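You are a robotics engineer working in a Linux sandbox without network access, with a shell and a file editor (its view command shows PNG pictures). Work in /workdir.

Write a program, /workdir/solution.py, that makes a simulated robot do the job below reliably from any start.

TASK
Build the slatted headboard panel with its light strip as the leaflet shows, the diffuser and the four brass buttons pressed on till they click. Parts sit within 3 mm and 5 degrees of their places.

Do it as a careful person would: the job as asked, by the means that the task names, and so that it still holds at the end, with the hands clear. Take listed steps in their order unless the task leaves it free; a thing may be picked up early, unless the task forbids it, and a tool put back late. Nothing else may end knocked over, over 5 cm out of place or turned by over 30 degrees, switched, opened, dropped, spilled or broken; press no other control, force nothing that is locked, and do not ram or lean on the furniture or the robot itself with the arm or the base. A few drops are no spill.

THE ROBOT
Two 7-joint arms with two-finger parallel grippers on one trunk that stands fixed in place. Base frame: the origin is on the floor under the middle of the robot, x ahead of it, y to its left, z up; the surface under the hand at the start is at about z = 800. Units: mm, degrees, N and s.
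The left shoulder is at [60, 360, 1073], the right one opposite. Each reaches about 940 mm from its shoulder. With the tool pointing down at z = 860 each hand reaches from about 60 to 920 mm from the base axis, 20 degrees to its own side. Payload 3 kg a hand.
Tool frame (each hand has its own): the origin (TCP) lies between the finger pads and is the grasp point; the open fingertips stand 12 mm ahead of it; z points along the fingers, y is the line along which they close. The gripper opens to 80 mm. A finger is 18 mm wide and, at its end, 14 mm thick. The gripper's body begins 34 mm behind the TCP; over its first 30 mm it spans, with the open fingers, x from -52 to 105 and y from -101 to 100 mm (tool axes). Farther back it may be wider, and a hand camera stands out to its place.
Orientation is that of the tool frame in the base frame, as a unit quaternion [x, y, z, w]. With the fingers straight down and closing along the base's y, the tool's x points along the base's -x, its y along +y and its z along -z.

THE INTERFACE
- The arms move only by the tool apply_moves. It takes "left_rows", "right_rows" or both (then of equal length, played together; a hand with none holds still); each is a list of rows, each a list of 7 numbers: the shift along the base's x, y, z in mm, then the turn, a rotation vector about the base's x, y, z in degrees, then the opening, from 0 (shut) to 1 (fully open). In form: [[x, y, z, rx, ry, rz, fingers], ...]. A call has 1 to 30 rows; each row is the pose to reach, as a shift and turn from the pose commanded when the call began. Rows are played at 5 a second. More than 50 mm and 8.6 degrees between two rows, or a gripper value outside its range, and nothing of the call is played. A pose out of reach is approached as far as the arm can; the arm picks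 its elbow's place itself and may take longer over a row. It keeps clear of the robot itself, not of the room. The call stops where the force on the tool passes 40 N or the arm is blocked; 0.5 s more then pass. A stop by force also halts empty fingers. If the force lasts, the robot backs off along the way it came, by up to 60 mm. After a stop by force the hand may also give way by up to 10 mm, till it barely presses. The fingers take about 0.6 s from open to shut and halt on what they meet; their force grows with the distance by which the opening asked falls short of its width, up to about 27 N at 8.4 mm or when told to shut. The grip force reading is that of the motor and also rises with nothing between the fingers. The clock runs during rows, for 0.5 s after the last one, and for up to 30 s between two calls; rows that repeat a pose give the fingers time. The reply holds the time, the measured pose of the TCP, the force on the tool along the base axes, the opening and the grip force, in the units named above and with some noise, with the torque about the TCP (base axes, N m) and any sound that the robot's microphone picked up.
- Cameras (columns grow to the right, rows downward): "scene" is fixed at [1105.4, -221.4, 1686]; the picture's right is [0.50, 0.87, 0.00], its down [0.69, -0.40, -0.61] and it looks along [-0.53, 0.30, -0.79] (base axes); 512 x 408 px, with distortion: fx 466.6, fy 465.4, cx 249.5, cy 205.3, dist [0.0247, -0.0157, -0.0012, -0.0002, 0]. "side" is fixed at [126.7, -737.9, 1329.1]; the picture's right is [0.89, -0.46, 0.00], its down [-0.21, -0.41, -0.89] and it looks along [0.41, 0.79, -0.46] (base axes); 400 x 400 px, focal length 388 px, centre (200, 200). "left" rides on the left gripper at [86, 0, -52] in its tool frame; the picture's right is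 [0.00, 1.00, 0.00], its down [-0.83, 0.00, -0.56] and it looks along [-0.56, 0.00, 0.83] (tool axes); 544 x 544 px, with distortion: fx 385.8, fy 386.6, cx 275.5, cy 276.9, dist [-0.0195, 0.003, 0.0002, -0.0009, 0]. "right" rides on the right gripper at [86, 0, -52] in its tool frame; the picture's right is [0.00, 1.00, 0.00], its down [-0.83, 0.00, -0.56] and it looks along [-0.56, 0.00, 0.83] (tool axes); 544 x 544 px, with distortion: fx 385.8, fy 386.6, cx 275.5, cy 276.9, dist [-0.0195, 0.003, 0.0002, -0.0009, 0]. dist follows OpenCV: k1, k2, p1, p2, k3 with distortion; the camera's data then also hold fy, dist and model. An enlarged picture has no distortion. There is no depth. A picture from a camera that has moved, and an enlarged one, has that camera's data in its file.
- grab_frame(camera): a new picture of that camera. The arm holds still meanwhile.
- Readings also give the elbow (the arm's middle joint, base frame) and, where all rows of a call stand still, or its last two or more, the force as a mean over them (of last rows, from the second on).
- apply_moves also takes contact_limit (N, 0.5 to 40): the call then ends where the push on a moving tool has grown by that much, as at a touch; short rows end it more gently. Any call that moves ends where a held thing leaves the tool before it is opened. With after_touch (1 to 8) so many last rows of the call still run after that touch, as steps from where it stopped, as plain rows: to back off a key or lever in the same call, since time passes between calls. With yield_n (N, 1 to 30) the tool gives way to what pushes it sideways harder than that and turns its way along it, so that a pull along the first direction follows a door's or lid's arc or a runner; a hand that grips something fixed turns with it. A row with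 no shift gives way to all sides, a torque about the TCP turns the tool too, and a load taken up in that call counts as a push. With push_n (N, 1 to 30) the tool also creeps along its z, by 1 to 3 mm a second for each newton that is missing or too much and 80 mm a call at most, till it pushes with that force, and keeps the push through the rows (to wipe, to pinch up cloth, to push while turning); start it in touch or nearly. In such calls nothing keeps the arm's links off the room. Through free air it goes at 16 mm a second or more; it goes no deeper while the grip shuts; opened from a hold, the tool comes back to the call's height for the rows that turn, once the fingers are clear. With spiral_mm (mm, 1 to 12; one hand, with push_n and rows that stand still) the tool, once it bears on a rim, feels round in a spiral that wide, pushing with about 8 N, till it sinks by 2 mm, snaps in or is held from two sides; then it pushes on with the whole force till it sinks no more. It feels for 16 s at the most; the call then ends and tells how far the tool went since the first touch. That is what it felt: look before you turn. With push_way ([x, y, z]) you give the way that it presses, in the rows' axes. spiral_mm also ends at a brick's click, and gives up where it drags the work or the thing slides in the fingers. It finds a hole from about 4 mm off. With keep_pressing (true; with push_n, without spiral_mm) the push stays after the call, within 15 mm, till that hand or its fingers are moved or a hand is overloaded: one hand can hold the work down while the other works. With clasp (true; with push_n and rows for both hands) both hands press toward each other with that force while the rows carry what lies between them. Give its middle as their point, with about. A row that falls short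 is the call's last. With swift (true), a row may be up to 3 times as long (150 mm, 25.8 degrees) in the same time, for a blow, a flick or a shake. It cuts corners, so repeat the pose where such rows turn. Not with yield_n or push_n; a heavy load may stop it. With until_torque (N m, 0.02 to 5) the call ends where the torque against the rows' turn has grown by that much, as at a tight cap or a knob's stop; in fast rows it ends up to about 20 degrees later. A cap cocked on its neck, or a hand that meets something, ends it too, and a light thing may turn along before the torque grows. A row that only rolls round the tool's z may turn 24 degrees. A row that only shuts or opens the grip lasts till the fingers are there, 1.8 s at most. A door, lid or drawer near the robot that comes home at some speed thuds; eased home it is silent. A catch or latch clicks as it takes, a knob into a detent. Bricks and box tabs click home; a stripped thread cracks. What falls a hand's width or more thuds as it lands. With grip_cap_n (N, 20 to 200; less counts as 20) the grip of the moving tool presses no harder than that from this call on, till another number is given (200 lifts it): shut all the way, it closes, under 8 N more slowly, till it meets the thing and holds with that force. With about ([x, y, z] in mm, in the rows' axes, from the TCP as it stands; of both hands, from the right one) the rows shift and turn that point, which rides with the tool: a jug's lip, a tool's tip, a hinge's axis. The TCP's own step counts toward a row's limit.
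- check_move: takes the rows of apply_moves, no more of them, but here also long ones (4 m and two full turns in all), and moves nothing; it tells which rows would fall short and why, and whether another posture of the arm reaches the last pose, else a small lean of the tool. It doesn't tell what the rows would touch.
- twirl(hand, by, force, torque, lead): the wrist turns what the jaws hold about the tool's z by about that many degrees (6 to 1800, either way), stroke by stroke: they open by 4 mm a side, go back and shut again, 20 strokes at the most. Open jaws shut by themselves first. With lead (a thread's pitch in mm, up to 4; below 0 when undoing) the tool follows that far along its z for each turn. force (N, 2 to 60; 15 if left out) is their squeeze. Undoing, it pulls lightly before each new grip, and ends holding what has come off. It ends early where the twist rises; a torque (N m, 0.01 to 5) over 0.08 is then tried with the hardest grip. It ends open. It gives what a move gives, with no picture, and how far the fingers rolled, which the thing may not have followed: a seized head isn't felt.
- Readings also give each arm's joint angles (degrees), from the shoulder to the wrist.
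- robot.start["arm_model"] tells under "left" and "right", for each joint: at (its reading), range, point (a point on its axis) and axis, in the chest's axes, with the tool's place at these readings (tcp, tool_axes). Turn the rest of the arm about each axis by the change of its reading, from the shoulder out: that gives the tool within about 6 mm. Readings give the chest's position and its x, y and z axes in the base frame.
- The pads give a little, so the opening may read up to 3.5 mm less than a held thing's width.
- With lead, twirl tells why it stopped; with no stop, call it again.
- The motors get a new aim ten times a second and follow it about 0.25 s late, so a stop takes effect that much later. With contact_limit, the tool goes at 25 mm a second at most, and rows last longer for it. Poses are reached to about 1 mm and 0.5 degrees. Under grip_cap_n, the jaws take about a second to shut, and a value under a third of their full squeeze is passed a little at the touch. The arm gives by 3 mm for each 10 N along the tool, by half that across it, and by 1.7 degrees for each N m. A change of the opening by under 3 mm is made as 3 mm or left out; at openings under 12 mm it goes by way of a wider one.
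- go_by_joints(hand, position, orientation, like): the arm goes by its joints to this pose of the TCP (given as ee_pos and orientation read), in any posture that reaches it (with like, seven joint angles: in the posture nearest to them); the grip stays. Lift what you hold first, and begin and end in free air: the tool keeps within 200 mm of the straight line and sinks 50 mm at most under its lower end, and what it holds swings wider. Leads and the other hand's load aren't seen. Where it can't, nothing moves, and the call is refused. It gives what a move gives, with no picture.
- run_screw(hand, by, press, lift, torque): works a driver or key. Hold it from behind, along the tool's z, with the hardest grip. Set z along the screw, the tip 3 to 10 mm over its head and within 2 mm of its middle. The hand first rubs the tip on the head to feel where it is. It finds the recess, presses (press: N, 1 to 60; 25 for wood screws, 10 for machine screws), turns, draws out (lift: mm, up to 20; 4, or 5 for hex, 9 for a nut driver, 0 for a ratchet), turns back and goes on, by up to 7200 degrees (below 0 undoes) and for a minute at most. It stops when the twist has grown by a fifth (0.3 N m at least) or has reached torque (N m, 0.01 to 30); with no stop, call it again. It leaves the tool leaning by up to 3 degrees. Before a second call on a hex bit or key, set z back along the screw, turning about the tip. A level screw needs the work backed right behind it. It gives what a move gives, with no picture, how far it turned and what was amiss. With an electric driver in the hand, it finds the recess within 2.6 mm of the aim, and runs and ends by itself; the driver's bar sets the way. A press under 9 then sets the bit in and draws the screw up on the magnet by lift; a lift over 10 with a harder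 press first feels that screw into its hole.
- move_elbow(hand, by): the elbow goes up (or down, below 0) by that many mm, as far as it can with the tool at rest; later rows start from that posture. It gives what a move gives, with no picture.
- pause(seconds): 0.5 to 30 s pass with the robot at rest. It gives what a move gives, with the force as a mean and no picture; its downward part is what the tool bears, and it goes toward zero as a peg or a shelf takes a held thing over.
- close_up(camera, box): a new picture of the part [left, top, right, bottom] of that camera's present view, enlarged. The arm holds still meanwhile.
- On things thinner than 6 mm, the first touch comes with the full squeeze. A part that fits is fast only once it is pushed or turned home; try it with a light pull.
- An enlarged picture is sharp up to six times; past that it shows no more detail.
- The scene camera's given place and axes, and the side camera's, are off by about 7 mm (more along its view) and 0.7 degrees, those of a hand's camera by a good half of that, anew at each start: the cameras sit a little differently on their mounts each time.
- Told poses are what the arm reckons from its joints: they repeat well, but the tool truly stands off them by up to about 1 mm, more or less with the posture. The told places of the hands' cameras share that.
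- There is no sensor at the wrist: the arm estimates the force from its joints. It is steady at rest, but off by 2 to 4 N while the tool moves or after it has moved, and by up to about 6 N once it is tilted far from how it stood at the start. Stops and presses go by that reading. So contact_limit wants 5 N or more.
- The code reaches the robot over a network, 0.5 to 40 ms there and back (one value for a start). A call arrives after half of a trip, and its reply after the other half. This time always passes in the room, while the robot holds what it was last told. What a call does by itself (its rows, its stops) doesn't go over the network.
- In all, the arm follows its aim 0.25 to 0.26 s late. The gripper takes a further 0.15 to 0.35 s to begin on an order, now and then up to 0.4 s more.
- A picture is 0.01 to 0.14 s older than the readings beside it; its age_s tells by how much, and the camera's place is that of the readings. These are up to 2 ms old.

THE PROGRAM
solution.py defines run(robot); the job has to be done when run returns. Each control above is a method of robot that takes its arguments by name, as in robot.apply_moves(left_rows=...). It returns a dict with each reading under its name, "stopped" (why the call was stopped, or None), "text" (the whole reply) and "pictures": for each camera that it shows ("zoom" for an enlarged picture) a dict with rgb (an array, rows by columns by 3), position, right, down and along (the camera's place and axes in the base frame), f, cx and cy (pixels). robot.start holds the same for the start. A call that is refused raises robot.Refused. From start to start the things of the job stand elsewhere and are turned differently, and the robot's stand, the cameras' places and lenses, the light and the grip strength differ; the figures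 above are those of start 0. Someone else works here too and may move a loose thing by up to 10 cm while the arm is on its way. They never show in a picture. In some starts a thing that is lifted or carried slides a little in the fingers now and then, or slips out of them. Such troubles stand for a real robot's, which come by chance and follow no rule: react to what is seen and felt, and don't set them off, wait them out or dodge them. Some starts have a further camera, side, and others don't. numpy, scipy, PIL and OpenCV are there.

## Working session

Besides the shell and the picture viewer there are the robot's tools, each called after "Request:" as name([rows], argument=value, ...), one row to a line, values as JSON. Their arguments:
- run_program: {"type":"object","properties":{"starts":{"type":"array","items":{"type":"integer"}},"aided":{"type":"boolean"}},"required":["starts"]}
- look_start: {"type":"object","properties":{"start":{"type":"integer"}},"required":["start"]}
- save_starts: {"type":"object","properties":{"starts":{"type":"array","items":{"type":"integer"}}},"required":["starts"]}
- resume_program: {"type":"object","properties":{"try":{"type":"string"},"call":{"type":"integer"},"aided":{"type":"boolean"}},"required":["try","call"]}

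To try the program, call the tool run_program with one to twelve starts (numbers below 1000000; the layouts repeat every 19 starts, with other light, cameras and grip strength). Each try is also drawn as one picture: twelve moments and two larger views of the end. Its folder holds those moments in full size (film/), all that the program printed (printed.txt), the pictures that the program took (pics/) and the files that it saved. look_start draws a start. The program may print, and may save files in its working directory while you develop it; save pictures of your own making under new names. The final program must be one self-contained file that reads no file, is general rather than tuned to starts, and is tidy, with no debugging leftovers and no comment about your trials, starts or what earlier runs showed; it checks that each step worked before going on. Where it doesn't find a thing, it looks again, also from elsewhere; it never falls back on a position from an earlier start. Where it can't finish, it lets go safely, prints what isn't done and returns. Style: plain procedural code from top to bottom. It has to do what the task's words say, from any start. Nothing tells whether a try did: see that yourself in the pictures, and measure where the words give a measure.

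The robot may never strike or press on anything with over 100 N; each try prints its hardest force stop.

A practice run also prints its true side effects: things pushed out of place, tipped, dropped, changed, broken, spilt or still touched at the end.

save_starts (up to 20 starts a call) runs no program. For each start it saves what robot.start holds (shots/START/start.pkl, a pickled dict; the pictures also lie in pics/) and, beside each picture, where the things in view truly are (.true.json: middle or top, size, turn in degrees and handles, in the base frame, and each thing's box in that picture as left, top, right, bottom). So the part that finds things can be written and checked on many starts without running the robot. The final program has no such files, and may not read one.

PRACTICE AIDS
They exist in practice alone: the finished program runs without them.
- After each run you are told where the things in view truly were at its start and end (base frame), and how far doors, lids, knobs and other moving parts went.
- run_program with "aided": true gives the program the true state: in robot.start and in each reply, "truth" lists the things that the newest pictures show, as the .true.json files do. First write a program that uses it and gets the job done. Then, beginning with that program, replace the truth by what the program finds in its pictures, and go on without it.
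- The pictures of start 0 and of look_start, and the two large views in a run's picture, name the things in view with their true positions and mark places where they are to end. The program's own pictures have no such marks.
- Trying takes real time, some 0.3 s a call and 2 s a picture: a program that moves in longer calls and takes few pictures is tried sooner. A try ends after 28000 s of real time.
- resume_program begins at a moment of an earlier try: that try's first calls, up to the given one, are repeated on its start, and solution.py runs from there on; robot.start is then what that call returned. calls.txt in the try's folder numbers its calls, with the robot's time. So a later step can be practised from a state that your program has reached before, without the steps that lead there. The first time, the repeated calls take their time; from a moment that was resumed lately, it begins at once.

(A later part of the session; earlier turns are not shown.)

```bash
        guess['pose'], guess['merit'] = fit_bar(views, guess['kind'], guess['pose'])
        guess['colour'] = colour_match(views, guess['kind'], guess['pose'])
        guess['support'] = support(views, guess['kind'], guess['pose']).mean()
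    STATE['dbg'] = guesses
    found = []
    for guess in sorted(guesses, key=lambda guess: -guess['merit'] * guess['colour']):
        if guess['merit'] > 10 and guess['colour'] > 0.45 and not any(overlap(guess, other) > 0.3 for other in found + known):
            found.append(guess)
    return found


E
cat >> off.py <<'E'
def compare(S,th):
    c=[(length(np.array(t['centre'])-S['C']-th['pose'][:3,3]),i) for i,t in enumerate(S['T']) if KIND[t['name']]==th['kind']]
    d,i=min(c); t=S['T'][i]
    return i,d,th['pose'][:3,3]-(np.array(t['centre'])-S['C']),tilt_of(th['pose']),t['tilt']
E
cat > t4.py <<'E'
from off import *
import sys
for l in (map(int,sys.argv[1:]) if sys.argv[1:] else range(19)):
    S=setup(l); t0=time.time(); F=[];G=[]
    V=views(S,'over')+views(S,'cal','left')
    L=shift(158,0,TABLE_LEVEL)
    L=fit_pose(V,'leaflet',search_pose(V,'leaflet',L,(15,15,0,0,0,3)),(4,4,0,0,0,1)); STATE['fixed'].append(make_thing('leaflet',L))
    for h,m in (('left',(0,350)),('right',(0,-330))):
        F+=find_bars(views(S,'zone',h),BARS,np.array(m),280,F); G+=STATE['dbg']
    got=set(); worst=0
    print(l,'leaflet',L[:2,3].round(),round(heading(L[:,0]),1),'t',round(time.time()-t0,1),len(G),len(F))
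    for f in F:
        i,d,e,a,b=compare(S,f)
        if d<10: got.add(i)
        if d>2.5 or abs(a-b)>4 or f['support']<0.6 or f['colour']<0.65: print('   ',f['kind'],f['pose'][:3,3].round(),e.round(1),'tilt',round(a),b,'merit %.0f col %.2f sup %.2f'%(f['merit'],f['colour'],f['support']))
    for i,t in enumerate(S['T']):
        if i not in got and KIND[t['name']] not in('button','strip','diffuser'): print('    MISSED',t['name'],t['centre']-S['C'],t['tilt'])
E
export OMP_NUM_THREADS=1 OPENBLAS_NUM_THREADS=1; python t1.py >/dev/null; time python t4.py
```

```text
0 leaflet [163. -20.] -0.4 t 19.9 121 36
    oak slat [ -3. 274.  -3.] [ 1.8 -1.1 -3.9] tilt 10 0 merit 154 col 1.00 sup 0.98
    oak slat [-56. 275.   1.] [-0.5 -0.  -0. ] tilt 177 0 merit 131 col 0.98 sup 0.76
    diffuser [168. 113.  -8.] [325.7 200.9  -0.3] tilt 76 0 merit 102 col 0.78 sup 0.82
    walnut slat [ 24. 484.  -9.] [-22.1 209.3 -10.1] tilt 81 0 merit 48 col 0.84 sup 0.50
    walnut slat [ 15. 644.  -7.] [-30.5 368.7  -8.4] tilt 20 0 merit 53 col 0.69 sup 0.59
    channel [-29. 283.  -2.] [ -47.2 -175.8    2.7] tilt 96 12 merit 67 col 0.53 sup 0.55
    batten [-78. 223.   8.] [-49.8 422.6  10.1] tilt 177 0 merit 61 col 0.56 sup 0.47
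    batten [ 25. 149.   5.] [ 52.8 348.7   6.7] tilt 173 0 merit 43 col 0.71 sup 0.43
    walnut slat [-79. 461.  -8.] [ 78.5 186.2  -8.9] tilt 9 0 merit 33 col 0.74 sup 0.49
    rail [-105.  248.   31.] [-77.1 558.3  23.7] tilt 159 0 merit 34 col 0.56 sup 0.42
    batten [-29. 229.  19.] [ -1.  428.8  21.4] tilt 176 0 merit 33 col 0.57 sup 0.42
    walnut slat [-224.  433.   -3.] [-66.4 157.9  -3.9] tilt 9 0 merit 17 col 0.79 sup 0.45
    channel [224. 164. 192.] [ 206.3 -294.6  197.3] tilt 88 12 merit 14 col 0.76 sup 0.46
    walnut slat [278. 645.  -6.] [231.9 369.7  -6.9] tilt 8 0 merit 14 col 0.63 sup 0.45
    channel [194. 172. 133.] [ 176.4 -286.9  138. ] tilt 155 12 merit 13 col 0.63 sup 0.41
    rail [ -28. -308.    8.] [0.2 1.9 0.6] tilt 7 0 merit 271 col 0.95 sup 0.99
    strip [ 166. -150.  -15.] [ 323.7 -238.    -8.3] tilt 98 0 merit 72 col 0.87 sup 0.60
    batten [   8. -149.   18.] [35.5 51.4 19.9] tilt 178 0 merit 55 col 0.64 sup 0.45
    oak slat [ 279. -294.  -16.] [ 133.5 -594.9  -14.5] tilt 89 11 merit 58 col 0.47 sup 0.52
    diffuser [184. -87. 100.] [342.    0.6 107.5] tilt 27 0 merit 35 col 0.60 sup 0.65
    walnut slat [-222. -433.  -10.] [ -64.2 -708.2  -10.7] tilt 1 0 merit 30 col 0.66 sup 0.51
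    strip [172. -77.   9.] [ 330.4 -165.2   16. ] tilt 19 0 merit 26 col 0.69 sup 0.48
    diffuser [-167.  -90.   -8.] [-8.7 -1.7  0.3] tilt 4 0 merit 15 col 0.93 sup 0.51
    channel [ 261. -441.  -12.] [ 243.3 -900.4   -7.1] tilt 97 12 merit 16 col 0.65 sup 0.39
    diffuser [ 230. -169.  172.] [388.3 -81.1 179.6] tilt 97 0 merit 17 col 0.50 sup 0.64
    channel [190. -79. 132.] [ 171.9 -538.4  136.9] tilt 154 12 merit 12 col 0.68 sup 0.54
    strip [ 220. -191.  173.] [ 377.6 -279.1  179.8] tilt 86 0 merit 16 col 0.50 sup 0.59
    strip [ 222. -209.  176.] [ 380.4 -296.6  182.7] tilt 26 0 merit 10 col 0.68 sup 0.52
1 leaflet [140.  -2.] 0.1 t 22.6 131 43
    oak slat [181. 245.  -5.] [-0.5 -2.7 -0.7] tilt 174 5 merit 159 col 0.99 sup 0.74
    channel [-26. 455.  -3.] [-2.9 -0.2  0.7] tilt 9 9 merit 151 col 0.95 sup 0.70
    oak slat [-58. 274.   1.] [-2.3 -1.   0.4] tilt 4 0 merit 132 col 0.98 sup 0.85
    channel [136. 139.  -2.] [ 159.2 -315.8    1.6] tilt 16 9 merit 133 col 0.77 sup 0.63
    walnut slat [193. 260.  -7.] [147.  -15.   -8.4] tilt 175 0 merit 54 col 0.72 sup 0.48
    strip [183.  77.  62.] [340.8 -11.3  68.9] tilt 18 0 merit 41 col 0.86 sup 0.62
    channel [-216.  343.    4.] [-193.1 -111.7    8. ] tilt 100 9 merit 57 col 0.54 sup 0.86
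    walnut slat [155. 642.  -5.] [109.1 367.5  -6.2] tilt 12 0 merit 36 col 0.66 sup 0.47
    channel [187.  86. 160.] [ 209.8 -369.4  163.5] tilt 155 9 merit 26 col 0.54 sup 0.65
    strip [191. 171. 111.] [349.2  82.5 117.6] tilt 89 0 merit 11 col 0.76 sup 0.54
    channel [222. 138. 149.] [ 244.9 -316.6  153.3] tilt 24 9 merit 19 col 0.45 sup 0.54
    strip [179. 138.  69.] [336.8  50.3  75.8] tilt 86 0 merit 13 col 0.65 sup 0.48
    diffuser [177. 176. 125.] [335.5 263.6 132.6] tilt 91 0 merit 16 col 0.53 sup 0.51
    diffuser [194. 114. 184.] [352.4 201.8 192. ] tilt 85 0 merit 10 col 0.57 sup 0.67
    rail [ -29. -373.    7.] [-1.  -1.1 -0.2] tilt 176 0 merit 345 col 0.99 sup 0.91
    rail [ -27. -311.    3.] [ 1.4 -0.8 -4.3] tilt 90 0 merit 306 col 0.97 sup 0.84
    batten [ -18. -337.   -7.] [ 10.1 -83.5  -4.9] tilt 178 0 merit 210 col 0.52 sup 0.75
    channel [136. -75.  -4.] [ 158.9 -530.     0.3] tilt 3 9 merit 118 col 0.72 sup 0.62
    batten [ -31. -403.    2.] [  -2.8 -149.8    3.7] tilt 170 0 merit 112 col 0.73 sup 0.62
    strip [ 219. -239.  -20.] [ 377.2 -326.8  -13.4] tilt 98 0 merit 85 col 0.51 sup 0.65
    batten [   7. -146.   17.] [34.6 54.1 19.5] tilt 179 0 merit 67 col 0.65 sup 0.47
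    diffuser [-154.  -71.   -4.] [ 4.2 17.2  3.6] tilt 75 0 merit 46 col 0.85 sup 0.64
    oak slat [ 276. -296.  -18.] [  94.4 -543.7  -13.5] tilt 88 5 merit 79 col 0.49 sup 0.56
    walnut slat [-225. -353.   -6.] [-271.2 -627.8   -6.9] tilt 80 0 merit 44 col 0.76 sup 0.67
    channel [ 276. -438.  -15.] [ 299.3 -892.9  -10.8] tilt 169 9 merit 45 col 0.71 sup 0.47
    walnut slat [-102. -460.   -6.] [-148.3 -735.1   -7.4] tilt 10 0 merit 56 col 0.52 sup 0.56
    walnut slat [  76. -461.   -5.] [  30.4 -735.6   -6.3] tilt 7 0 merit 43 col 0.67 sup 0.50
    strip [ 279. -502.  -18.] [ 437.  -590.   -11.5] tilt 107 0 merit 57 col 0.50 sup 0.55
    channel [ 258. -432.  -10.] [ 280.5 -887.3   -6.1] tilt 88 9 merit 24 col 0.82 sup 0.42
    walnut slat [-229. -598.  -10.] [-274.9 -872.7  -10.5] tilt 7 0 merit 19 col 0.86 sup 0.57
    strip [ 237. -518.  -23.] [ 395.  -606.1  -15.9] tilt 93 0 merit 24 col 0.55 sup 0.47
    strip [ 200. -179.  159.] [ 357.8 -266.7  165.9] tilt 94 0 merit 24 col 0.57 sup 0.51
    diffuser [-172.  -89.  -10.] [-14.   -1.1  -2.2] tilt 4 0 merit 14 col 0.80 sup 0.45
    strip [ 207. -189.  180.] [ 364.6 -277.3  187.4] tilt 29 0 merit 16 col 0.72 sup 0.45
    diffuser [171. -55. 132.] [329.4  32.9 139.7] tilt 26 0 merit 13 col 0.53 sup 0.52
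    channel [182. -55. 162.] [ 205.3 -510.   165.7] tilt 155 9 merit 10 col 0.60 sup 0.54
2 leaflet [170.   1.] 1.0 t 23.0 125 37
    channel [-27. 451.  -2.] [-1.3  1.7  1.2] tilt 10 0 merit 212 col 0.98 sup 0.84
    channel [-28. 457. -20.] [ -2.1   7.6 -17.3] tilt 7 0 merit 142 col 0.98 sup 0.68
    oak slat [ -3. 274.  -1.] [ 1.6 -0.5 -1.8] tilt 9 0 merit 129 col 1.00 sup 0.99
    oak slat [-108.  275.    2.] [-1.5  0.2  0.9] tilt 177 0 merit 130 col 0.94 sup 0.75
    channel [174. 134. -12.] [ 200.4 -314.9   -9.4] tilt 106 0 merit 107 col 0.76 sup 0.69
    walnut slat [-159.  275.    2.] [-1.2  0.2  1.3] tilt 0 0 merit 142 col 0.53 sup 0.94
    batten [ 32. 149.   7.] [ 60.2 349.5   8.8] tilt 175 0 merit 81 col 0.70 sup 0.49
    channel [169. 129.  94.] [ 195.  -319.9   97. ] tilt 99 0 merit 62 col 0.67 sup 0.67
    strip [189. 115.  88.] [347.3  26.9  94.7] tilt 103 0 merit 39 col 0.95 sup 0.67
    walnut slat [ 17. 644.  -9.] [-29.4 369.2 -10.3] tilt 23 0 merit 50 col 0.54 sup 0.57
    strip [192. 140.  11.] [349.6  51.5  17.8] tilt 14 0 merit 50 col 0.48 sup 0.54
    rail [-103.  246.   34.] [-75.2 555.8  26.6] tilt 169 0 merit 46 col 0.48 sup 0.44
    walnut slat [-227.  448.  -10.] [-68.6 173.  -10.9] tilt 91 0 merit 31 col 0.52 sup 0.59
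    diffuser [232. 180. 211.] [390.1 268.5 219.4] tilt 85 0 merit 13 col 0.79 sup 0.53
    channel [218. 173. 168.] [ 243.8 -275.9  171.5] tilt 90 0 merit 11 col 0.85 sup 0.41
    walnut slat [278. 645.  -6.] [231.6 370.1  -7.4] tilt 4 0 merit 15 col 0.56 sup 0.46
    rail [ -28. -312.    8.] [-0.1 -2.1  0.7] tilt 6 0 merit 266 col 0.91 sup 0.94
    strip [ 177. -137.  -15.] [ 334.7 -225.    -8.3] tilt 98 0 merit 104 col 0.95 sup 0.71
    batten [   6. -145.   13.] [34.3 55.1 15.2] tilt 172 0 merit 61 col 0.66 sup 0.46
    batten [-234. -174.   -5.] [-206.    25.8   -3.4] tilt 93 0 merit 41 col 0.63 sup 0.45
    diffuser [177. -89.  -1.] [335.   -0.7   7.1] tilt 78 0 merit 55 col 0.45 sup 0.62
    channel [ 267. -508.  -14.] [ 292.8 -956.8  -11.5] tilt 100 0 merit 34 col 0.72 sup 0.45
    strip [181. -72.  73.] [ 339.5 -159.7   79.9] tilt 95 0 merit 29 col 0.80 sup 0.66
    channel [ 246. -447.  -14.] [ 271.5 -896.5  -10.9] tilt 86 0 merit 24 col 0.90 sup 0.41
    oak slat [ 281. -250.   -7.] [ 120.2 -551.8   -3.4] tilt 90 5 merit 35 col 0.52 sup 0.48
    channel [ 259. -461.  -12.] [ 285.2 -910.2   -9.1] tilt 84 0 merit 20 col 0.76 sup 0.40
    strip [ 233. -186.  170.] [ 390.7 -274.1  177.1] tilt 24 0 merit 21 col 0.66 sup 0.61
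    strip [ 250. -213.   97.] [ 407.9 -300.7  103.7] tilt 25 0 merit 22 col 0.57 sup 0.47
    diffuser [ 225. -169.  135.] [383.1 -81.4 142.7] tilt 154 0 merit 22 col 0.53 sup 0.52
    diffuser [-167.  -90.   -7.] [-8.8 -2.2  1. ] tilt 3 0 merit 13 col 0.92 sup 0.49
    strip [ 271. -218.  -16.] [ 428.6 -305.6   -9.1] tilt 3 0 merit 15 col 0.50 sup 0.41
3 leaflet [167.  16.] 3.8 t 21.0 125 38
    channel [-90. 449.  -4.] [ 0.2  0.3 -0.6] tilt 5 0 merit 209 col 0.99 sup 0.84
    oak slat [ -3. 275.   1.] [ 1.6 -0.3  0.2] tilt 9 0 merit 155 col 1.00 sup 0.97
    channel [162. 140.  -5.] [ 251.9 -309.2   -2.2] tilt 103 0 merit 108 col 0.72 sup 0.66
    walnut slat [-75. 467.  -9.] [ 82.7 192.  -10.3] tilt 8 0 merit 77 col 0.67 sup 0.67
    walnut slat [ 15. 645.  -9.] [-30.7 369.6 -10.2] tilt 20 0 merit 58 col 0.56 sup 0.60
    batten [ -3. 147.   2.] [ 25.4 346.9   3.9] tilt 175 0 merit 45 col 0.71 sup 0.43
    rail [-108.  236.   37.] [-79.5 546.   30.1] tilt 89 0 merit 48 col 0.53 sup 0.49
    channel [182. 200. 136.] [ 272.  -249.1  138.7] tilt 90 0 merit 30 col 0.63 sup 0.46
    walnut slat [259. 636. -12.] [212.9 360.8 -12.7] tilt 165 0 merit 20 col 0.69 sup 0.49
    channel [193. 205. 160.] [ 283.4 -243.9  163.2] tilt 155 0 merit 19 col 0.69 sup 0.44
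    walnut slat [ 17. 462.  -7.] [-29.1 186.7  -7.5] tilt 9 0 merit 19 col 0.68 sup 0.42
    walnut slat [-226.  434.   -9.] [-67.5 158.9 -10. ] tilt 83 0 merit 16 col 0.64 sup 0.43
    strip [233. 124. 119.] [391.4  36.4 126.1] tilt 26 0 merit 12 col 0.68 sup 0.43
    diffuser [226. 183. 191.] [384.  271.2 198.7] tilt 90 0 merit 12 col 0.65 sup 0.46
    diffuser [175.  68.   7.] [332.5 156.   15. ] tilt 172 0 merit 11 col 0.71 sup 0.42
    diffuser [198. 162.  90.] [355.8 250.1  97.5] tilt 92 0 merit 13 col 0.52 sup 0.41
    diffuser [208. 155.  96.] [366.2 242.9 103.8] tilt 24 0 merit 12 col 0.50 sup 0.44
    strip [204. 106. 141.] [362.1  17.5 148.1] tilt 90 0 merit 10 col 0.53 sup 0.61
    rail [ -29. -311.    8.] [-0.7 -1.3  0.6] tilt 4 0 merit 263 col 0.92 sup 0.94
    strip [ 177. -127.  -12.] [ 335.2 -214.9   -4.7] tilt 98 0 merit 99 col 0.90 sup 0.71
    oak slat [179. -76.   7.] [  81.7 -350.7    6.3] tilt 86 0 merit 79 col 0.50 sup 0.66
    batten [  29. -147.   17.] [56.9 52.9 18.5] tilt 178 0 merit 55 col 0.62 sup 0.45
    oak slat [ 278. -296.  -17.] [ 180.6 -571.5  -17.7] tilt 82 0 merit 47 col 0.49 sup 0.48
    diffuser [-169.  -90.   -7.] [-11.3  -1.8   1.5] tilt 11 0 merit 18 col 0.97 sup 0.55
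    channel [ 216. -156.  155.] [ 306.5 -604.9  157.5] tilt 154 0 merit 32 col 0.49 sup 0.56
    walnut slat [-235. -418.  -14.] [ -77.2 -692.8  -15.3] tilt 76 0 merit 15 col 0.86 sup 0.43
    strip [ 230. -520.  -19.] [ 387.7 -607.5  -12.4] tilt 92 0 merit 27 col 0.46 sup 0.44
    channel [ 247. -453.   -8.] [ 337.1 -902.1   -5. ] tilt 173 0 merit 11 col 0.89 sup 0.38
    strip [ 274. -500.  -27.] [ 431.8 -588.3  -19.7] tilt 1 0 merit 16 col 0.50 sup 0.41
    diffuser [ 160. -189.   39.] [ 318.  -100.5   46.8] tilt 92 0 merit 12 col 0.48 sup 0.39
4 leaflet [144.  10.] -0.0 t 28.2 130 36
    channel [-109.  404.   -3.] [-0.6  4.  -0.1] tilt 2 0 merit 182 col 0.95 sup 0.79
    oak slat [ -4. 276.   2.] [0.8 1.  1.5] tilt 9 0 merit 155 col 1.00 sup 0.98
    oak slat [-108.  276.    3.] [-1.3  1.   1.9] tilt 2 0 merit 159 col 0.97 sup 0.98
    channel [142. 147. -15.] [ 250.  -253.4  -12.3] tilt 103 0 merit 97 col 0.84 sup 0.62
    walnut slat [ 15. 644.  -6.] [-30.9 369.   -7.3] tilt 19 0 merit 53 col 0.69 sup 0.59
    batten [-16. 146.  -0.] [ 12.3 346.4   1.9] tilt 175 0 merit 43 col 0.75 sup 0.43
    batten [ 29. 150.  21.] [ 57.2 350.2  22.9] tilt 173 0 merit 47 col 0.68 sup 0.43
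    rail [-105.  247.   26.] [-77.1 556.7  18.7] tilt 162 0 merit 52 col 0.49 sup 0.49
    walnut slat [-226.  437.   -8.] [-68.1 162.1  -8.8] tilt 11 0 merit 28 col 0.74 sup 0.56
    strip [158. 126.  12.] [315.7  38.2  18.7] tilt 97 0 merit 24 col 0.69 sup 0.47
    channel [161. 134.  31.] [ 269.  -266.4   33.6] tilt 23 0 merit 28 col 0.47 sup 0.44
    channel [203. 209. 177.] [ 310.9 -190.7  179.8] tilt 93 0 merit 11 col 0.75 sup 0.42
    walnut slat [278. 637. -12.] [232.5 362.2 -13.3] tilt 168 0 merit 11 col 0.65 sup 0.41
    rail [-12. 241.  19.] [ 15.6 550.8  12.3] tilt 79 0 merit 14 col 0.46 sup 0.38
    strip [209. 171. 133.] [366.8  83.1 139.9] tilt 98 0 merit 12 col 0.55 sup 0.42
    rail [ -27. -312.    8.] [ 0.6 -2.2  1.1] tilt 6 0 merit 267 col 0.92 sup 0.95
    batten [  -6. -148.   19.] [21.7 51.6 20.8] tilt 179 0 merit 78 col 0.67 sup 0.49
    channel [132. -79.  -9.] [ 239.9 -478.9   -5.6] tilt 4 0 merit 71 col 0.68 sup 0.61
    oak slat [ 275. -296.  -13.] [ 177.7 -570.8  -13.5] tilt 87 0 merit 61 col 0.51 sup 0.52
    walnut slat [-222. -425.  -12.] [ -64.1 -700.2  -12.6] tilt 2 0 merit 37 col 0.78 sup 0.55
    oak slat [ 276. -260.  -13.] [ 179.1 -535.2  -14.4] tilt 87 0 merit 39 col 0.60 sup 0.48
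    strip [ 197. -173.  158.] [ 355.5 -261.2  165.2] tilt 27 0 merit 37 col 0.59 sup 0.56
    channel [ 270. -430.  -12.] [ 377.7 -830.5   -8.6] tilt 91 0 merit 30 col 0.63 sup 0.43
    strip [ 230. -520.  -20.] [ 388.1 -607.8  -13.3] tilt 88 0 merit 26 col 0.52 sup 0.44
    strip [ 214. -169.  181.] [ 371.8 -257.   188.2] tilt 98 0 merit 18 col 0.71 sup 0.52
    diffuser [-166.  -91.   -6.] [-7.9 -2.6  1.8] tilt 2 0 merit 14 col 0.91 sup 0.48
    diffuser [ 218. -164.  207.] [375.7 -76.2 215.2] tilt 26 0 merit 16 col 0.67 sup 0.60
    strip [ 288. -505.  -16.] [ 446.2 -592.9   -9. ] tilt 89 0 merit 15 col 0.67 sup 0.42
    strip [ 195. -213.   -8.] [ 352.5 -301.3   -0.9] tilt 93 0 merit 14 col 0.68 sup 0.43
5 leaflet [157.  -1.] 3.9 t 31.8 126 35
    oak slat [ 97. 275.   1.] [-0.2 -0.3 -0.4] tilt 178 0 merit 165 col 1.00 sup 0.76
    oak slat [ -4. 273.  -2.] [ 1.5 -1.8 -3.3] tilt 171 0 merit 148 col 1.00 sup 0.77
    channel [143. 140. -15.] [ 105.6 -286.1  -12.4] tilt 100 0 merit 116 col 0.73 sup 0.69
    rail [ 95. 238.  23.] [123.3 548.   15.7] tilt 65 0 merit 126 col 0.48 sup 0.67
    strip [147. 137.   5.] [305.3  49.2  11.5] tilt 92 0 merit 70 col 0.83 sup 0.63
    batten [ 33. 147.  15.] [ 60.6 346.8  16.8] tilt 3 0 merit 75 col 0.70 sup 0.42
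    strip [158. 137.  -6.] [315.9  49.3   0.6] tilt 12 0 merit 82 col 0.52 sup 0.62
    batten [-78. 216.   6.] [-50.  416.2   7.6] tilt 176 0 merit 78 col 0.45 sup 0.51
    rail [-104.  250.   30.] [-75.6 560.3  23.4] tilt 169 0 merit 61 col 0.49 sup 0.46
    walnut slat [  3. 644.  -9.] [199.9 274.8  -9.9] tilt 23 0 merit 41 col 0.67 sup 0.54
    walnut slat [-189.  400.    3.] [ 7.7 31.2  1.9] tilt 11 0 merit 34 col 0.74 sup 0.49
< truncated lines 172-450 >
...   channel [ 250. -426.  -17.] [ 215.5 -886.2  -11.1] tilt 82 16 merit 48 col 0.85 sup 0.48
    oak slat [ 279. -296.  -19.] [ 104.  -618.2   -9. ] tilt 88 0 merit 81 col 0.51 sup 0.57
    walnut slat [-223. -401.  -13.] [ -65. -676.  -14.] tilt 12 0 merit 42 col 0.97 sup 0.67
    diffuser [169. -87.  -3.] [327.3   0.9   5.1] tilt 80 0 merit 77 col 0.48 sup 0.63
    channel [ 271. -437.   -9.] [ 236.1 -897.1   -3.3] tilt 175 16 merit 44 col 0.72 sup 0.47
    batten [-224.  -46.  -18.] [-195.9  154.1  -15.6] tilt 158 0 merit 57 col 0.51 sup 0.69
    oak slat [189. -91.  23.] [  13.7 -413.3   33.1] tilt 92 0 merit 44 col 0.52 sup 0.58
    strip [ 229. -177.  174.] [ 386.6 -264.7  181. ] tilt 89 0 merit 38 col 0.59 sup 0.55
    oak slat [ 277. -251.  -15.] [ 102.2 -573.3   -5.5] tilt 91 0 merit 42 col 0.51 sup 0.47
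    diffuser [ 206. -169.  123.] [364.5 -80.9 130.8] tilt 83 0 merit 33 col 0.62 sup 0.57
    diffuser [-169.  -90.   -6.] [-11.3  -2.    2.1] tilt 8 0 merit 22 col 0.76 sup 0.50
    channel [ 288. -506.  -13.] [ 253.4 -966.5   -6.7] tilt 101 16 merit 27 col 0.60 sup 0.42
    strip [ 224. -177.  159.] [ 381.7 -265.2  166. ] tilt 26 0 merit 23 col 0.60 sup 0.47
    walnut slat [-229. -601.   -9.] [ -71.1 -876.1  -10.4] tilt 7 0 merit 13 col 0.92 sup 0.49
    diffuser [ 214. -154.  147.] [372.4 -66.2 155. ] tilt 91 0 merit 19 col 0.55 sup 0.53
    diffuser [ 272. -143.  184.] [429.8 -54.5 192. ] tilt 24 0 merit 20 col 0.47 sup 0.55
    strip [ 283. -141.  196.] [ 441.1 -229.1  202.9] tilt 23 0 merit 11 col 0.57 sup 0.51
    diffuser [ 241. -178.  204.] [399.  -89.7 211.9] tilt 155 0 merit 11 col 0.46 sup 0.45
14 leaflet [140.  -1.] 0.1 t 20.4 133 39
    channel [-99. 463. -11.] [-2.9  2.7 -6.6] tilt 6 8 merit 199 col 0.97 sup 0.82
    oak slat [175. 328.  -8.] [ 1.5 -0.1 -3.7] tilt 5 5 merit 176 col 0.99 sup 0.92
    oak slat [ -4. 275.   3.] [ 0.7 -0.4  1.6] tilt 9 0 merit 160 col 1.00 sup 0.98
    oak slat [-109.  275.    3.] [-1.8 -0.4  1.5] tilt 177 0 merit 141 col 0.95 sup 0.77
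    oak slat [-57. 275.   3.] [-0.6 -0.4  1.7] tilt 177 0 merit 113 col 0.97 sup 0.73
    walnut slat [-160.  274.    2.] [-2.  -0.6  0.8] tilt 179 0 merit 124 col 0.66 sup 0.74
    channel [134. 136. -16.] [ 230.4 -324.5  -12. ] tilt 7 8 merit 101 col 0.81 sup 0.59
    channel [144.  89.   5.] [ 239.7 -370.6    9.1] tilt 95 8 merit 96 col 0.55 sup 0.73
    walnut slat [ 16. 645.  -9.] [-30.1 369.5  -9.6] tilt 17 0 merit 68 col 0.75 sup 0.63
    batten [ 18. 147.  14.] [ 45.6 347.4  15.9] tilt 175 0 merit 75 col 0.67 sup 0.48
    batten [-78. 216.   6.] [-49.9 415.9   8.4] tilt 177 0 merit 83 col 0.46 sup 0.54
    walnut slat [-226.  443.  -11.] [-68.5 167.7 -12. ] tilt 10 0 merit 22 col 0.76 sup 0.53
    strip [192. 167. 150.] [350.4  78.9 157.2] tilt 26 0 merit 22 col 0.64 sup 0.48
    channel [194. 180. 184.] [ 290.1 -279.6  187.7] tilt 86 8 merit 18 col 0.77 sup 0.45
    walnut slat [290. 644.  -9.] [244.1 368.8  -9.5] tilt 20 0 merit 25 col 0.53 sup 0.54
    diffuser [213. 123. 119.] [370.7 211.1 127.4] tilt 14 0 merit 20 col 0.62 sup 0.51
    strip [278. 294. -15.] [436.4 206.   -7.8] tilt 179 0 merit 15 col 0.82 sup 0.44
    batten [ -12. -201.   -1.] [16.4 -1.   0.7] tilt 13 0 merit 297 col 0.95 sup 0.66
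    rail [ -29. -308.    8.] [-1.5  2.2  1.1] tilt 6 0 merit 267 col 0.98 sup 0.98
    strip [ 143. -129.   -9.] [ 301.5 -216.8   -2.4] tilt 120 0 merit 148 col 0.79 sup 0.87
    batten [ -25. -344.   17.] [  2.9 -91.1  18.7] tilt 178 0 merit 114 col 0.54 sup 0.58
    batten [  -9. -147.   16.] [19.3 53.4 18. ] tilt 179 0 merit 52 col 0.67 sup 0.44
    walnut slat [ 227. -392.  -11.] [ 181.1 -666.9  -11.5] tilt 1 0 merit 47 col 0.59 sup 0.50
    walnut slat [ -87. -459.   -2.] [  71.3 -733.8   -3.1] tilt 12 0 merit 33 col 0.69 sup 0.49
    diffuser [-170.  -90.   -6.] [-12.1  -2.3   2.4] tilt 6 0 merit 21 col 0.97 sup 0.58
    oak slat [ 280. -249.   -6.] [ 106.3 -576.7   -2. ] tilt 89 5 merit 38 col 0.49 sup 0.49
    strip [ 205. -153.  154.] [ 363.  -240.5  161.4] tilt 93 0 merit 25 col 0.66 sup 0.53
    channel [ 245. -424.  -14.] [ 341.5 -884.5   -9.7] tilt 77 8 merit 22 col 0.72 sup 0.41
    channel [ 293. -419.  -17.] [ 388.7 -879.4  -13. ] tilt 7 8 merit 19 col 0.82 sup 0.40
    batten [-235. -161.   -3.] [-206.6   39.2   -1. ] tilt 91 0 merit 27 col 0.56 sup 0.42
    diffuser [ 205. -156.  176.] [363.4 -67.9 183.9] tilt 155 0 merit 23 col 0.62 sup 0.56
    strip [ 202. -182.  179.] [ 360.2 -269.5  186. ] tilt 90 0 merit 17 col 0.70 sup 0.49
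    strip [ 198. -164.  160.] [ 355.8 -251.8  167. ] tilt 26 0 merit 23 col 0.52 sup 0.49
    walnut slat [-223. -434.  -10.] [ -65.5 -708.6  -11.5] tilt 1 0 merit 13 col 0.85 sup 0.42
    diffuser [ 219. -176.  209.] [376.6 -87.8 216.8] tilt 88 0 merit 11 col 0.95 sup 0.53
    strip [ 188. -101.  160.] [ 346.2 -189.3  166.8] tilt 92 0 merit 16 col 0.51 sup 0.56
    MISSED notched batten [ -28. -200.   -2.] 0
15 leaflet [176.  -7.] 0.3 t 19.1 114 33
    channel [ 21. 449.  -0.] [-0.8  0.8  2.7] tilt 9 0 merit 208 col 0.98 sup 0.82
    oak slat [ -3. 275.   3.] [1.5 0.1 2. ] tilt 9 0 merit 158 col 1.00 sup 0.97
    walnut slat [-128.  448.   -1.] [ 8.1 10.9 -1.9] tilt 1 0 merit 96 col 0.94 sup 0.71
    batten [ 36. 456. -17.] [ 64.3 656.2 -14.5] tilt 10 0 merit 86 col 0.60 sup 0.43
    walnut slat [ 17. 645.  -8.] [153.  208.4  -8.9] tilt 13 0 merit 63 col 0.61 sup 0.60
    batten [ 23. 148.   4.] [ 51.3 348.    6.1] tilt 174 0 merit 46 col 0.71 sup 0.43
    strip [191. 132.   5.] [348.6  43.6  11.8] tilt 89 0 merit 56 col 0.51 sup 0.56
    walnut slat [-228.  444.  -12.] [-92.1   7.  -12.8] tilt 11 0 merit 36 col 0.74 sup 0.66
    strip [195. 111.  89.] [353.   23.   96.2] tilt 154 0 merit 15 col 0.96 sup 0.51
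    rail [-104.  249.   35.] [-76.  559.   28.4] tilt 164 0 merit 28 col 0.48 sup 0.41
    strip [245. 129. 106.] [403.2  41.1 112.7] tilt 90 0 merit 11 col 0.87 sup 0.47
    walnut slat [282. 640. -16.] [236.4 364.5 -16.7] tilt 165 0 merit 15 col 0.60 sup 0.43
    strip [228. 170. 154.] [385.9  81.9 160.8] tilt 154 0 merit 14 col 0.50 sup 0.52
    rail [ -29. -308.    8.] [-1.2  2.1  0.8] tilt 7 0 merit 271 col 0.93 sup 0.99
    rail [ -29. -371.    8.] [-1.2  0.6  0.5] tilt 177 0 merit 233 col 1.00 sup 0.73
    strip [ 184. -142.  -11.] [ 342.5 -230.5   -4.5] tilt 97 0 merit 90 col 0.56 sup 0.66
    batten [  28. -144.   10.] [55.7 56.2 11.9] tilt 176 0 merit 65 col 0.63 sup 0.46
    strip [-215. -211.   -6.] [ -57.  -299.2    0.6] tilt 104 0 merit 64 col 0.50 sup 0.76
    strip [182. -78.  70.] [ 339.7 -166.    77.2] tilt 94 0 merit 32 col 0.83 sup 0.54
    strip [ 195. -213.   76.] [ 352.8 -300.8   83.5] tilt 92 0 merit 24 col 0.71 sup 0.49
    oak slat [ 279. -248.   -9.] [ 284.4 -523.4   -9.8] tilt 89 0 merit 38 col 0.46 sup 0.48
    channel [ 290. -506.  -12.] [ 267.7 -954.1   -8.8] tilt 99 0 merit 17 col 0.75 sup 0.41
    strip [ 250. -147.  143.] [ 407.8 -235.2  149.8] tilt 88 0 merit 20 col 0.57 sup 0.66
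    channel [ 245. -447.  -13.] [ 223.  -894.6   -9.8] tilt 89 0 merit 11 col 0.94 sup 0.38
    diffuser [-177.  -89.   -2.] [-19.1  -1.4   6. ] tilt 95 0 merit 13 col 0.73 sup 0.48
    strip [ 237. -181.  168.] [ 395.1 -268.5  174.6] tilt 87 0 merit 13 col 0.62 sup 0.58
    channel [227. -61. 177.] [ 205.3 -508.9  179.6] tilt 86 0 merit 11 col 0.74 sup 0.62
    MISSED walnut slat [-136.  437.    1.] 0
16 leaflet [159.   8.] -1.8 t 20.2 118 25
    oak slat [176. 306.  -8.] [ 1.7 -1.5 -3.9] tilt 4 5 merit 167 col 0.99 sup 0.89
    oak slat [ -4. 274.  -1.] [ 1.2 -0.5 -2.1] tilt 9 0 merit 155 col 1.00 sup 0.98
    walnut slat [ 46. 274.  -2.] [-0.  -0.8 -3.2] tilt 2 0 merit 160 col 0.96 sup 0.92
    channel [ 56. 427.   7.] [-6.5  3.4  9.5] tilt 13 0 merit 152 col 0.97 sup 0.74
    oak slat [-109.  275.   -1.] [-2.  -0.3 -1.7] tilt 3 0 merit 156 col 0.93 sup 0.99
    channel [-161.  275.    3.] [-223.2 -149.2    5.9] tilt 100 0 merit 138 col 0.54 sup 0.78
    strip [164. 144.   2.] [321.5  55.9   9.3] tilt 90 0 merit 68 col 0.83 sup 0.59
    batten [  2. 145.   7.] [ 30.1 345.1   8.7] tilt 167 0 merit 56 col 0.71 sup 0.46
    walnut slat [197. 325. -10.] [151.4  49.5 -10.9] tilt 8 0 merit 47 col 0.47 sup 0.50
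    walnut slat [-229.  448.  -10.] [-70.7 173.5 -10.9] tilt 9 0 merit 34 col 0.48 sup 0.62
    walnut slat [265. 637. -17.] [218.5 361.6 -17.9] tilt 174 0 merit 16 col 0.62 sup 0.45
    channel [215. 192. 186.] [ 153.2 -231.5  188.8] tilt 91 0 merit 13 col 0.76 sup 0.44
    rail [ -29. -307.    7.] [-0.9  2.8  0.3] tilt 6 0 merit 272 col 0.91 sup 0.99
    strip [ 156. -134.  -13.] [ 314.1 -221.7   -6. ] tilt 95 0 merit 99 col 0.86 sup 0.70
    batten [   7. -142.   10.] [34.7 58.  11.6] tilt 173 0 merit 76 col 0.65 sup 0.49
    oak slat [ 277. -257.  -16.] [ 103.4 -564.6  -11.7] tilt 83 5 merit 40 col 0.53 sup 0.47
    channel [ 283. -434.  -11.] [ 221.  -858.4   -7.9] tilt 96 0 merit 28 col 0.59 sup 0.43
    diffuser [-169.  -89.   -6.] [-10.9  -1.1   1.8] tilt 6 0 merit 17 col 0.93 sup 0.53
    strip [ 216. -169.  175.] [ 374.4 -257.   181.8] tilt 26 0 merit 20 col 0.57 sup 0.52
    channel [ 255. -446.  -10.] [ 193.  -870.5   -7. ] tilt 3 0 merit 14 col 0.81 sup 0.38
    diffuser [ 232. -167.  207.] [389.8 -79.4 214.5] tilt 27 0 merit 11 col 0.80 sup 0.58
    MISSED walnut slat [-158.  275.    1.] 0
    MISSED aluminium light channel [ 62. 424.  -3.] 0
17 leaflet [149. -16.] -1.3 t 18.7 124 31
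    channel [-56. 428.  -4.] [-0.   0.4 -0.8] tilt 4 0 merit 214 col 0.95 sup 0.85
    oak slat [ -4. 275.   1.] [ 1.4 -0.5 -0.3] tilt 8 0 merit 156 col 1.00 sup 0.98
    walnut slat [-159.  275.    1.] [-1.1 -0.3  0.3] tilt 1 0 merit 137 col 0.56 sup 0.92
    strip [154. 122.  -2.] [312.3  33.5   5.1] tilt 82 0 merit 75 col 0.86 sup 0.66
    strip [168. 105.  83.] [326.4  16.7  90. ] tilt 96 0 merit 59 col 0.97 sup 0.72
    walnut slat [ 17. 644.  -9.] [-179.   365.2    1.1] tilt 21 0 merit 55 col 0.73 sup 0.58
    batten [-77. 220.   3.] [-49.2 420.    5.5] tilt 176 0 merit 68 col 0.47 sup 0.49
    walnut slat [-222.  447.   -8.] [-64.2 172.4  -9. ] tilt 5 0 merit 37 col 0.81 sup 0.64
    batten [  3. 149.   6.] [ 30.7 348.8   7.8] tilt 175 0 merit 35 col 0.74 sup 0.41
    channel [176. 274.  -7.] [ 231.6 -153.7   -4.3] tilt 169 0 merit 44 col 0.48 sup 0.46
    walnut slat [286. 646.  -8.] [ 89.9 367.    2.2] tilt 8 0 merit 15 col 0.58 sup 0.46
    rail [ -30. -308.    7.] [-1.7  1.9  0.1] tilt 6 0 merit 269 col 0.97 sup 0.98
    channel [ 143. -148.  -12.] [ 199.2 -575.8   -9.3] tilt 33 0 merit 147 col 0.69 sup 0.68
    batten [  -4. -147.   15.] [24.1 53.4 17.4] tilt 179 0 merit 54 col 0.68 sup 0.44
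    walnut slat [-228. -434.  -12.] [ -70.1 -709.1  -12.5] tilt 164 0 merit 41 col 0.77 sup 0.55
    oak slat [ 276. -259.  -15.] [ 191.3 -553.9  -16.4] tilt 85 0 merit 38 col 0.56 sup 0.47
    batten [-235. -163.   -2.] [-206.9   36.6   -0.1] tilt 5 0 merit 30 col 0.59 sup 0.41
    channel [ 258. -471.  -19.] [ 314.  -899.4  -16.1] tilt 176 0 merit 20 col 0.73 sup 0.40
    channel [ 287. -417.  -18.] [ 342.8 -844.6  -15.2] tilt 174 0 merit 17 col 0.79 sup 0.40
    diffuser [-168.  -90.   -7.] [-9.9 -1.6  1.4] tilt 4 0 merit 14 col 0.89 sup 0.49
    channel [ 232. -140.  142.] [ 288.3 -568.3  144.8] tilt 91 0 merit 19 col 0.65 sup 0.51
    channel [ 243. -440.  -12.] [ 298.8 -868.4   -9.3] tilt 93 0 merit 15 col 0.80 sup 0.39
    strip [ 209. -204.  175.] [ 366.7 -292.5  182. ] tilt 99 0 merit 15 col 0.68 sup 0.55
    diffuser [ 206. -206.  189.] [ 363.7 -117.9  197.1] tilt 84 0 merit 15 col 0.59 sup 0.57
18 leaflet [174.  43.] -2.1 t 20.8 123 39
    oak slat [190. 292.  -3.] [-1.3 -1.   0.6] tilt 174 5 merit 159 col 0.99 sup 0.74
    oak slat [ -4. 274.   2.] [ 0.7 -0.7  1.2] tilt 9 0 merit 154 col 1.00 sup 0.98
    oak slat [-109.  274.    3.] [-1.5 -0.6  2. ] tilt 2 0 merit 160 col 0.94 sup 0.98
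    channel [-80. 476. -16.] [-1.7 -1.9 -1.8] tilt 103 90 merit 97 col 1.00 sup 0.61
    walnut slat [-160.  274.    2.] [-1.6 -0.8  1.2] tilt 1 0 merit 129 col 0.54 sup 0.89
    channel [187. 178.  -4.] [ 264.6 -299.9    9.6] tilt 12 90 merit 120 col 0.55 sup 0.61
    walnut slat [208. 311.  -7.] [162.   35.6  -7.6] tilt 8 0 merit 62 col 0.45 sup 0.55
    walnut slat [278. 266. -17.] [232.3  -9.2 -17.7] tilt 95 0 merit 59 col 0.46 sup 0.51
    batten [-14. 146.  13.] [ 13.6 345.7  15.3] tilt 177 0 merit 36 col 0.67 sup 0.42
    strip [196. 129.  39.] [353.7  41.3  46.3] tilt 90 0 merit 25 col 0.84 sup 0.46
    diffuser [248. 164. 106.] [405.9 251.7 114.3] tilt 10 0 merit 23 col 0.70 sup 0.52
    channel [218. 237. 146.] [ 295.9 -241.3  160.2] tilt 155 90 merit 22 col 0.65 sup 0.48
    walnut slat [-226.  440.   -7.] [-68.1 165.1  -8.1] tilt 5 0 merit 23 col 0.60 sup 0.53
    channel [233. 243. 170.] [ 311.  -235.4  184.1] tilt 25 90 merit 20 col 0.67 sup 0.49
    channel [212. 159.  82.] [ 289.9 -319.1   95.5] tilt 95 90 merit 21 col 0.63 sup 0.42
    walnut slat [279. 638. -16.] [233.3 362.7 -17.1] tilt 166 0 merit 22 col 0.55 sup 0.47
    diffuser [221. 161.  66.] [379.4 248.7  74.1] tilt 25 0 merit 20 col 0.45 sup 0.47
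    channel [206. 129. 129.] [ 283.7 -349.1  142.7] tilt 26 90 merit 16 col 0.54 sup 0.51
    strip [219. 155. 127.] [376.9  67.5 134.4] tilt 25 0 merit 11 col 0.67 sup 0.43
    batten [ -55. -243.  -10.] [ 0.6  0.4 -7.5] tilt 14 0 merit 337 col 0.91 sup 0.69
    rail [ -37. -300.    8.] [-1.  -1.4  0.7] tilt 176 0 merit 279 col 0.95 sup 0.81
    strip [173. -76. -14.] [ 330.6 -163.9   -7.3] tilt 95 0 merit 50 col 0.97 sup 0.61
    batten [   6. -145.   15.] [34.4 54.7 16.7] tilt 172 0 merit 60 col 0.65 sup 0.46
    strip [-215. -203.   -6.] [ -56.7 -291.4    0.8] tilt 104 0 merit 61 col 0.48 sup 0.76
    channel [ 263. -501.  -11.] [ 341.1 -979.4    3. ] tilt 83 90 merit 36 col 0.71 sup 0.46
    batten [-255. -177.   -4.] [-198.9   66.5   -1.6] tilt 90 0 merit 32 col 0.60 sup 0.43
    channel [ 264. -414.  -17.] [ 341.7 -892.1   -3.2] tilt 96 90 merit 20 col 0.81 sup 0.41
    diffuser [-169.  -90.   -7.] [-10.9  -2.    1.3] tilt 1 0 merit 17 col 0.94 sup 0.51
    channel [ 245. -442.   -9.] [ 322.5 -919.5    4.5] tilt 86 90 merit 16 col 0.88 sup 0.39
    oak slat [ 282. -254.   -5.] [  90.9 -547.3   -0.6] tilt 178 5 merit 28 col 0.51 sup 0.44
    diffuser [ 147. -170.   37.] [305.5 -81.8  45.4] tilt 89 0 merit 25 col 0.49 sup 0.46
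    strip [ 244. -183.   89.] [ 402.3 -270.8   96.5] tilt 25 0 merit 21 col 0.56 sup 0.46
    channel [-240. -174.   -6.] [-162.2 -651.6    7.9] tilt 171 90 merit 16 col 0.59 sup 0.46
    strip [ 233. -145.  177.] [ 391.  -233.5  184. ] tilt 25 0 merit 16 col 0.48 sup 0.67
    channel [ 268. -464.   -8.] [ 345.7 -941.7    5.6] tilt 178 90 merit 12 col 0.61 sup 0.39/workdir/src/e_find.py:189: RuntimeWarning: Mean of empty slice.
  guess['support'] = support(views, guess['kind'], guess['pose']).mean()
numpy/_core/_methods.py:144: RuntimeWarning: invalid value encountered in scalar divide
  ret = ret.dtype.type(ret / rcount)

real	6m56.703s
user	6m13.624s
sys	0m0.747s
```

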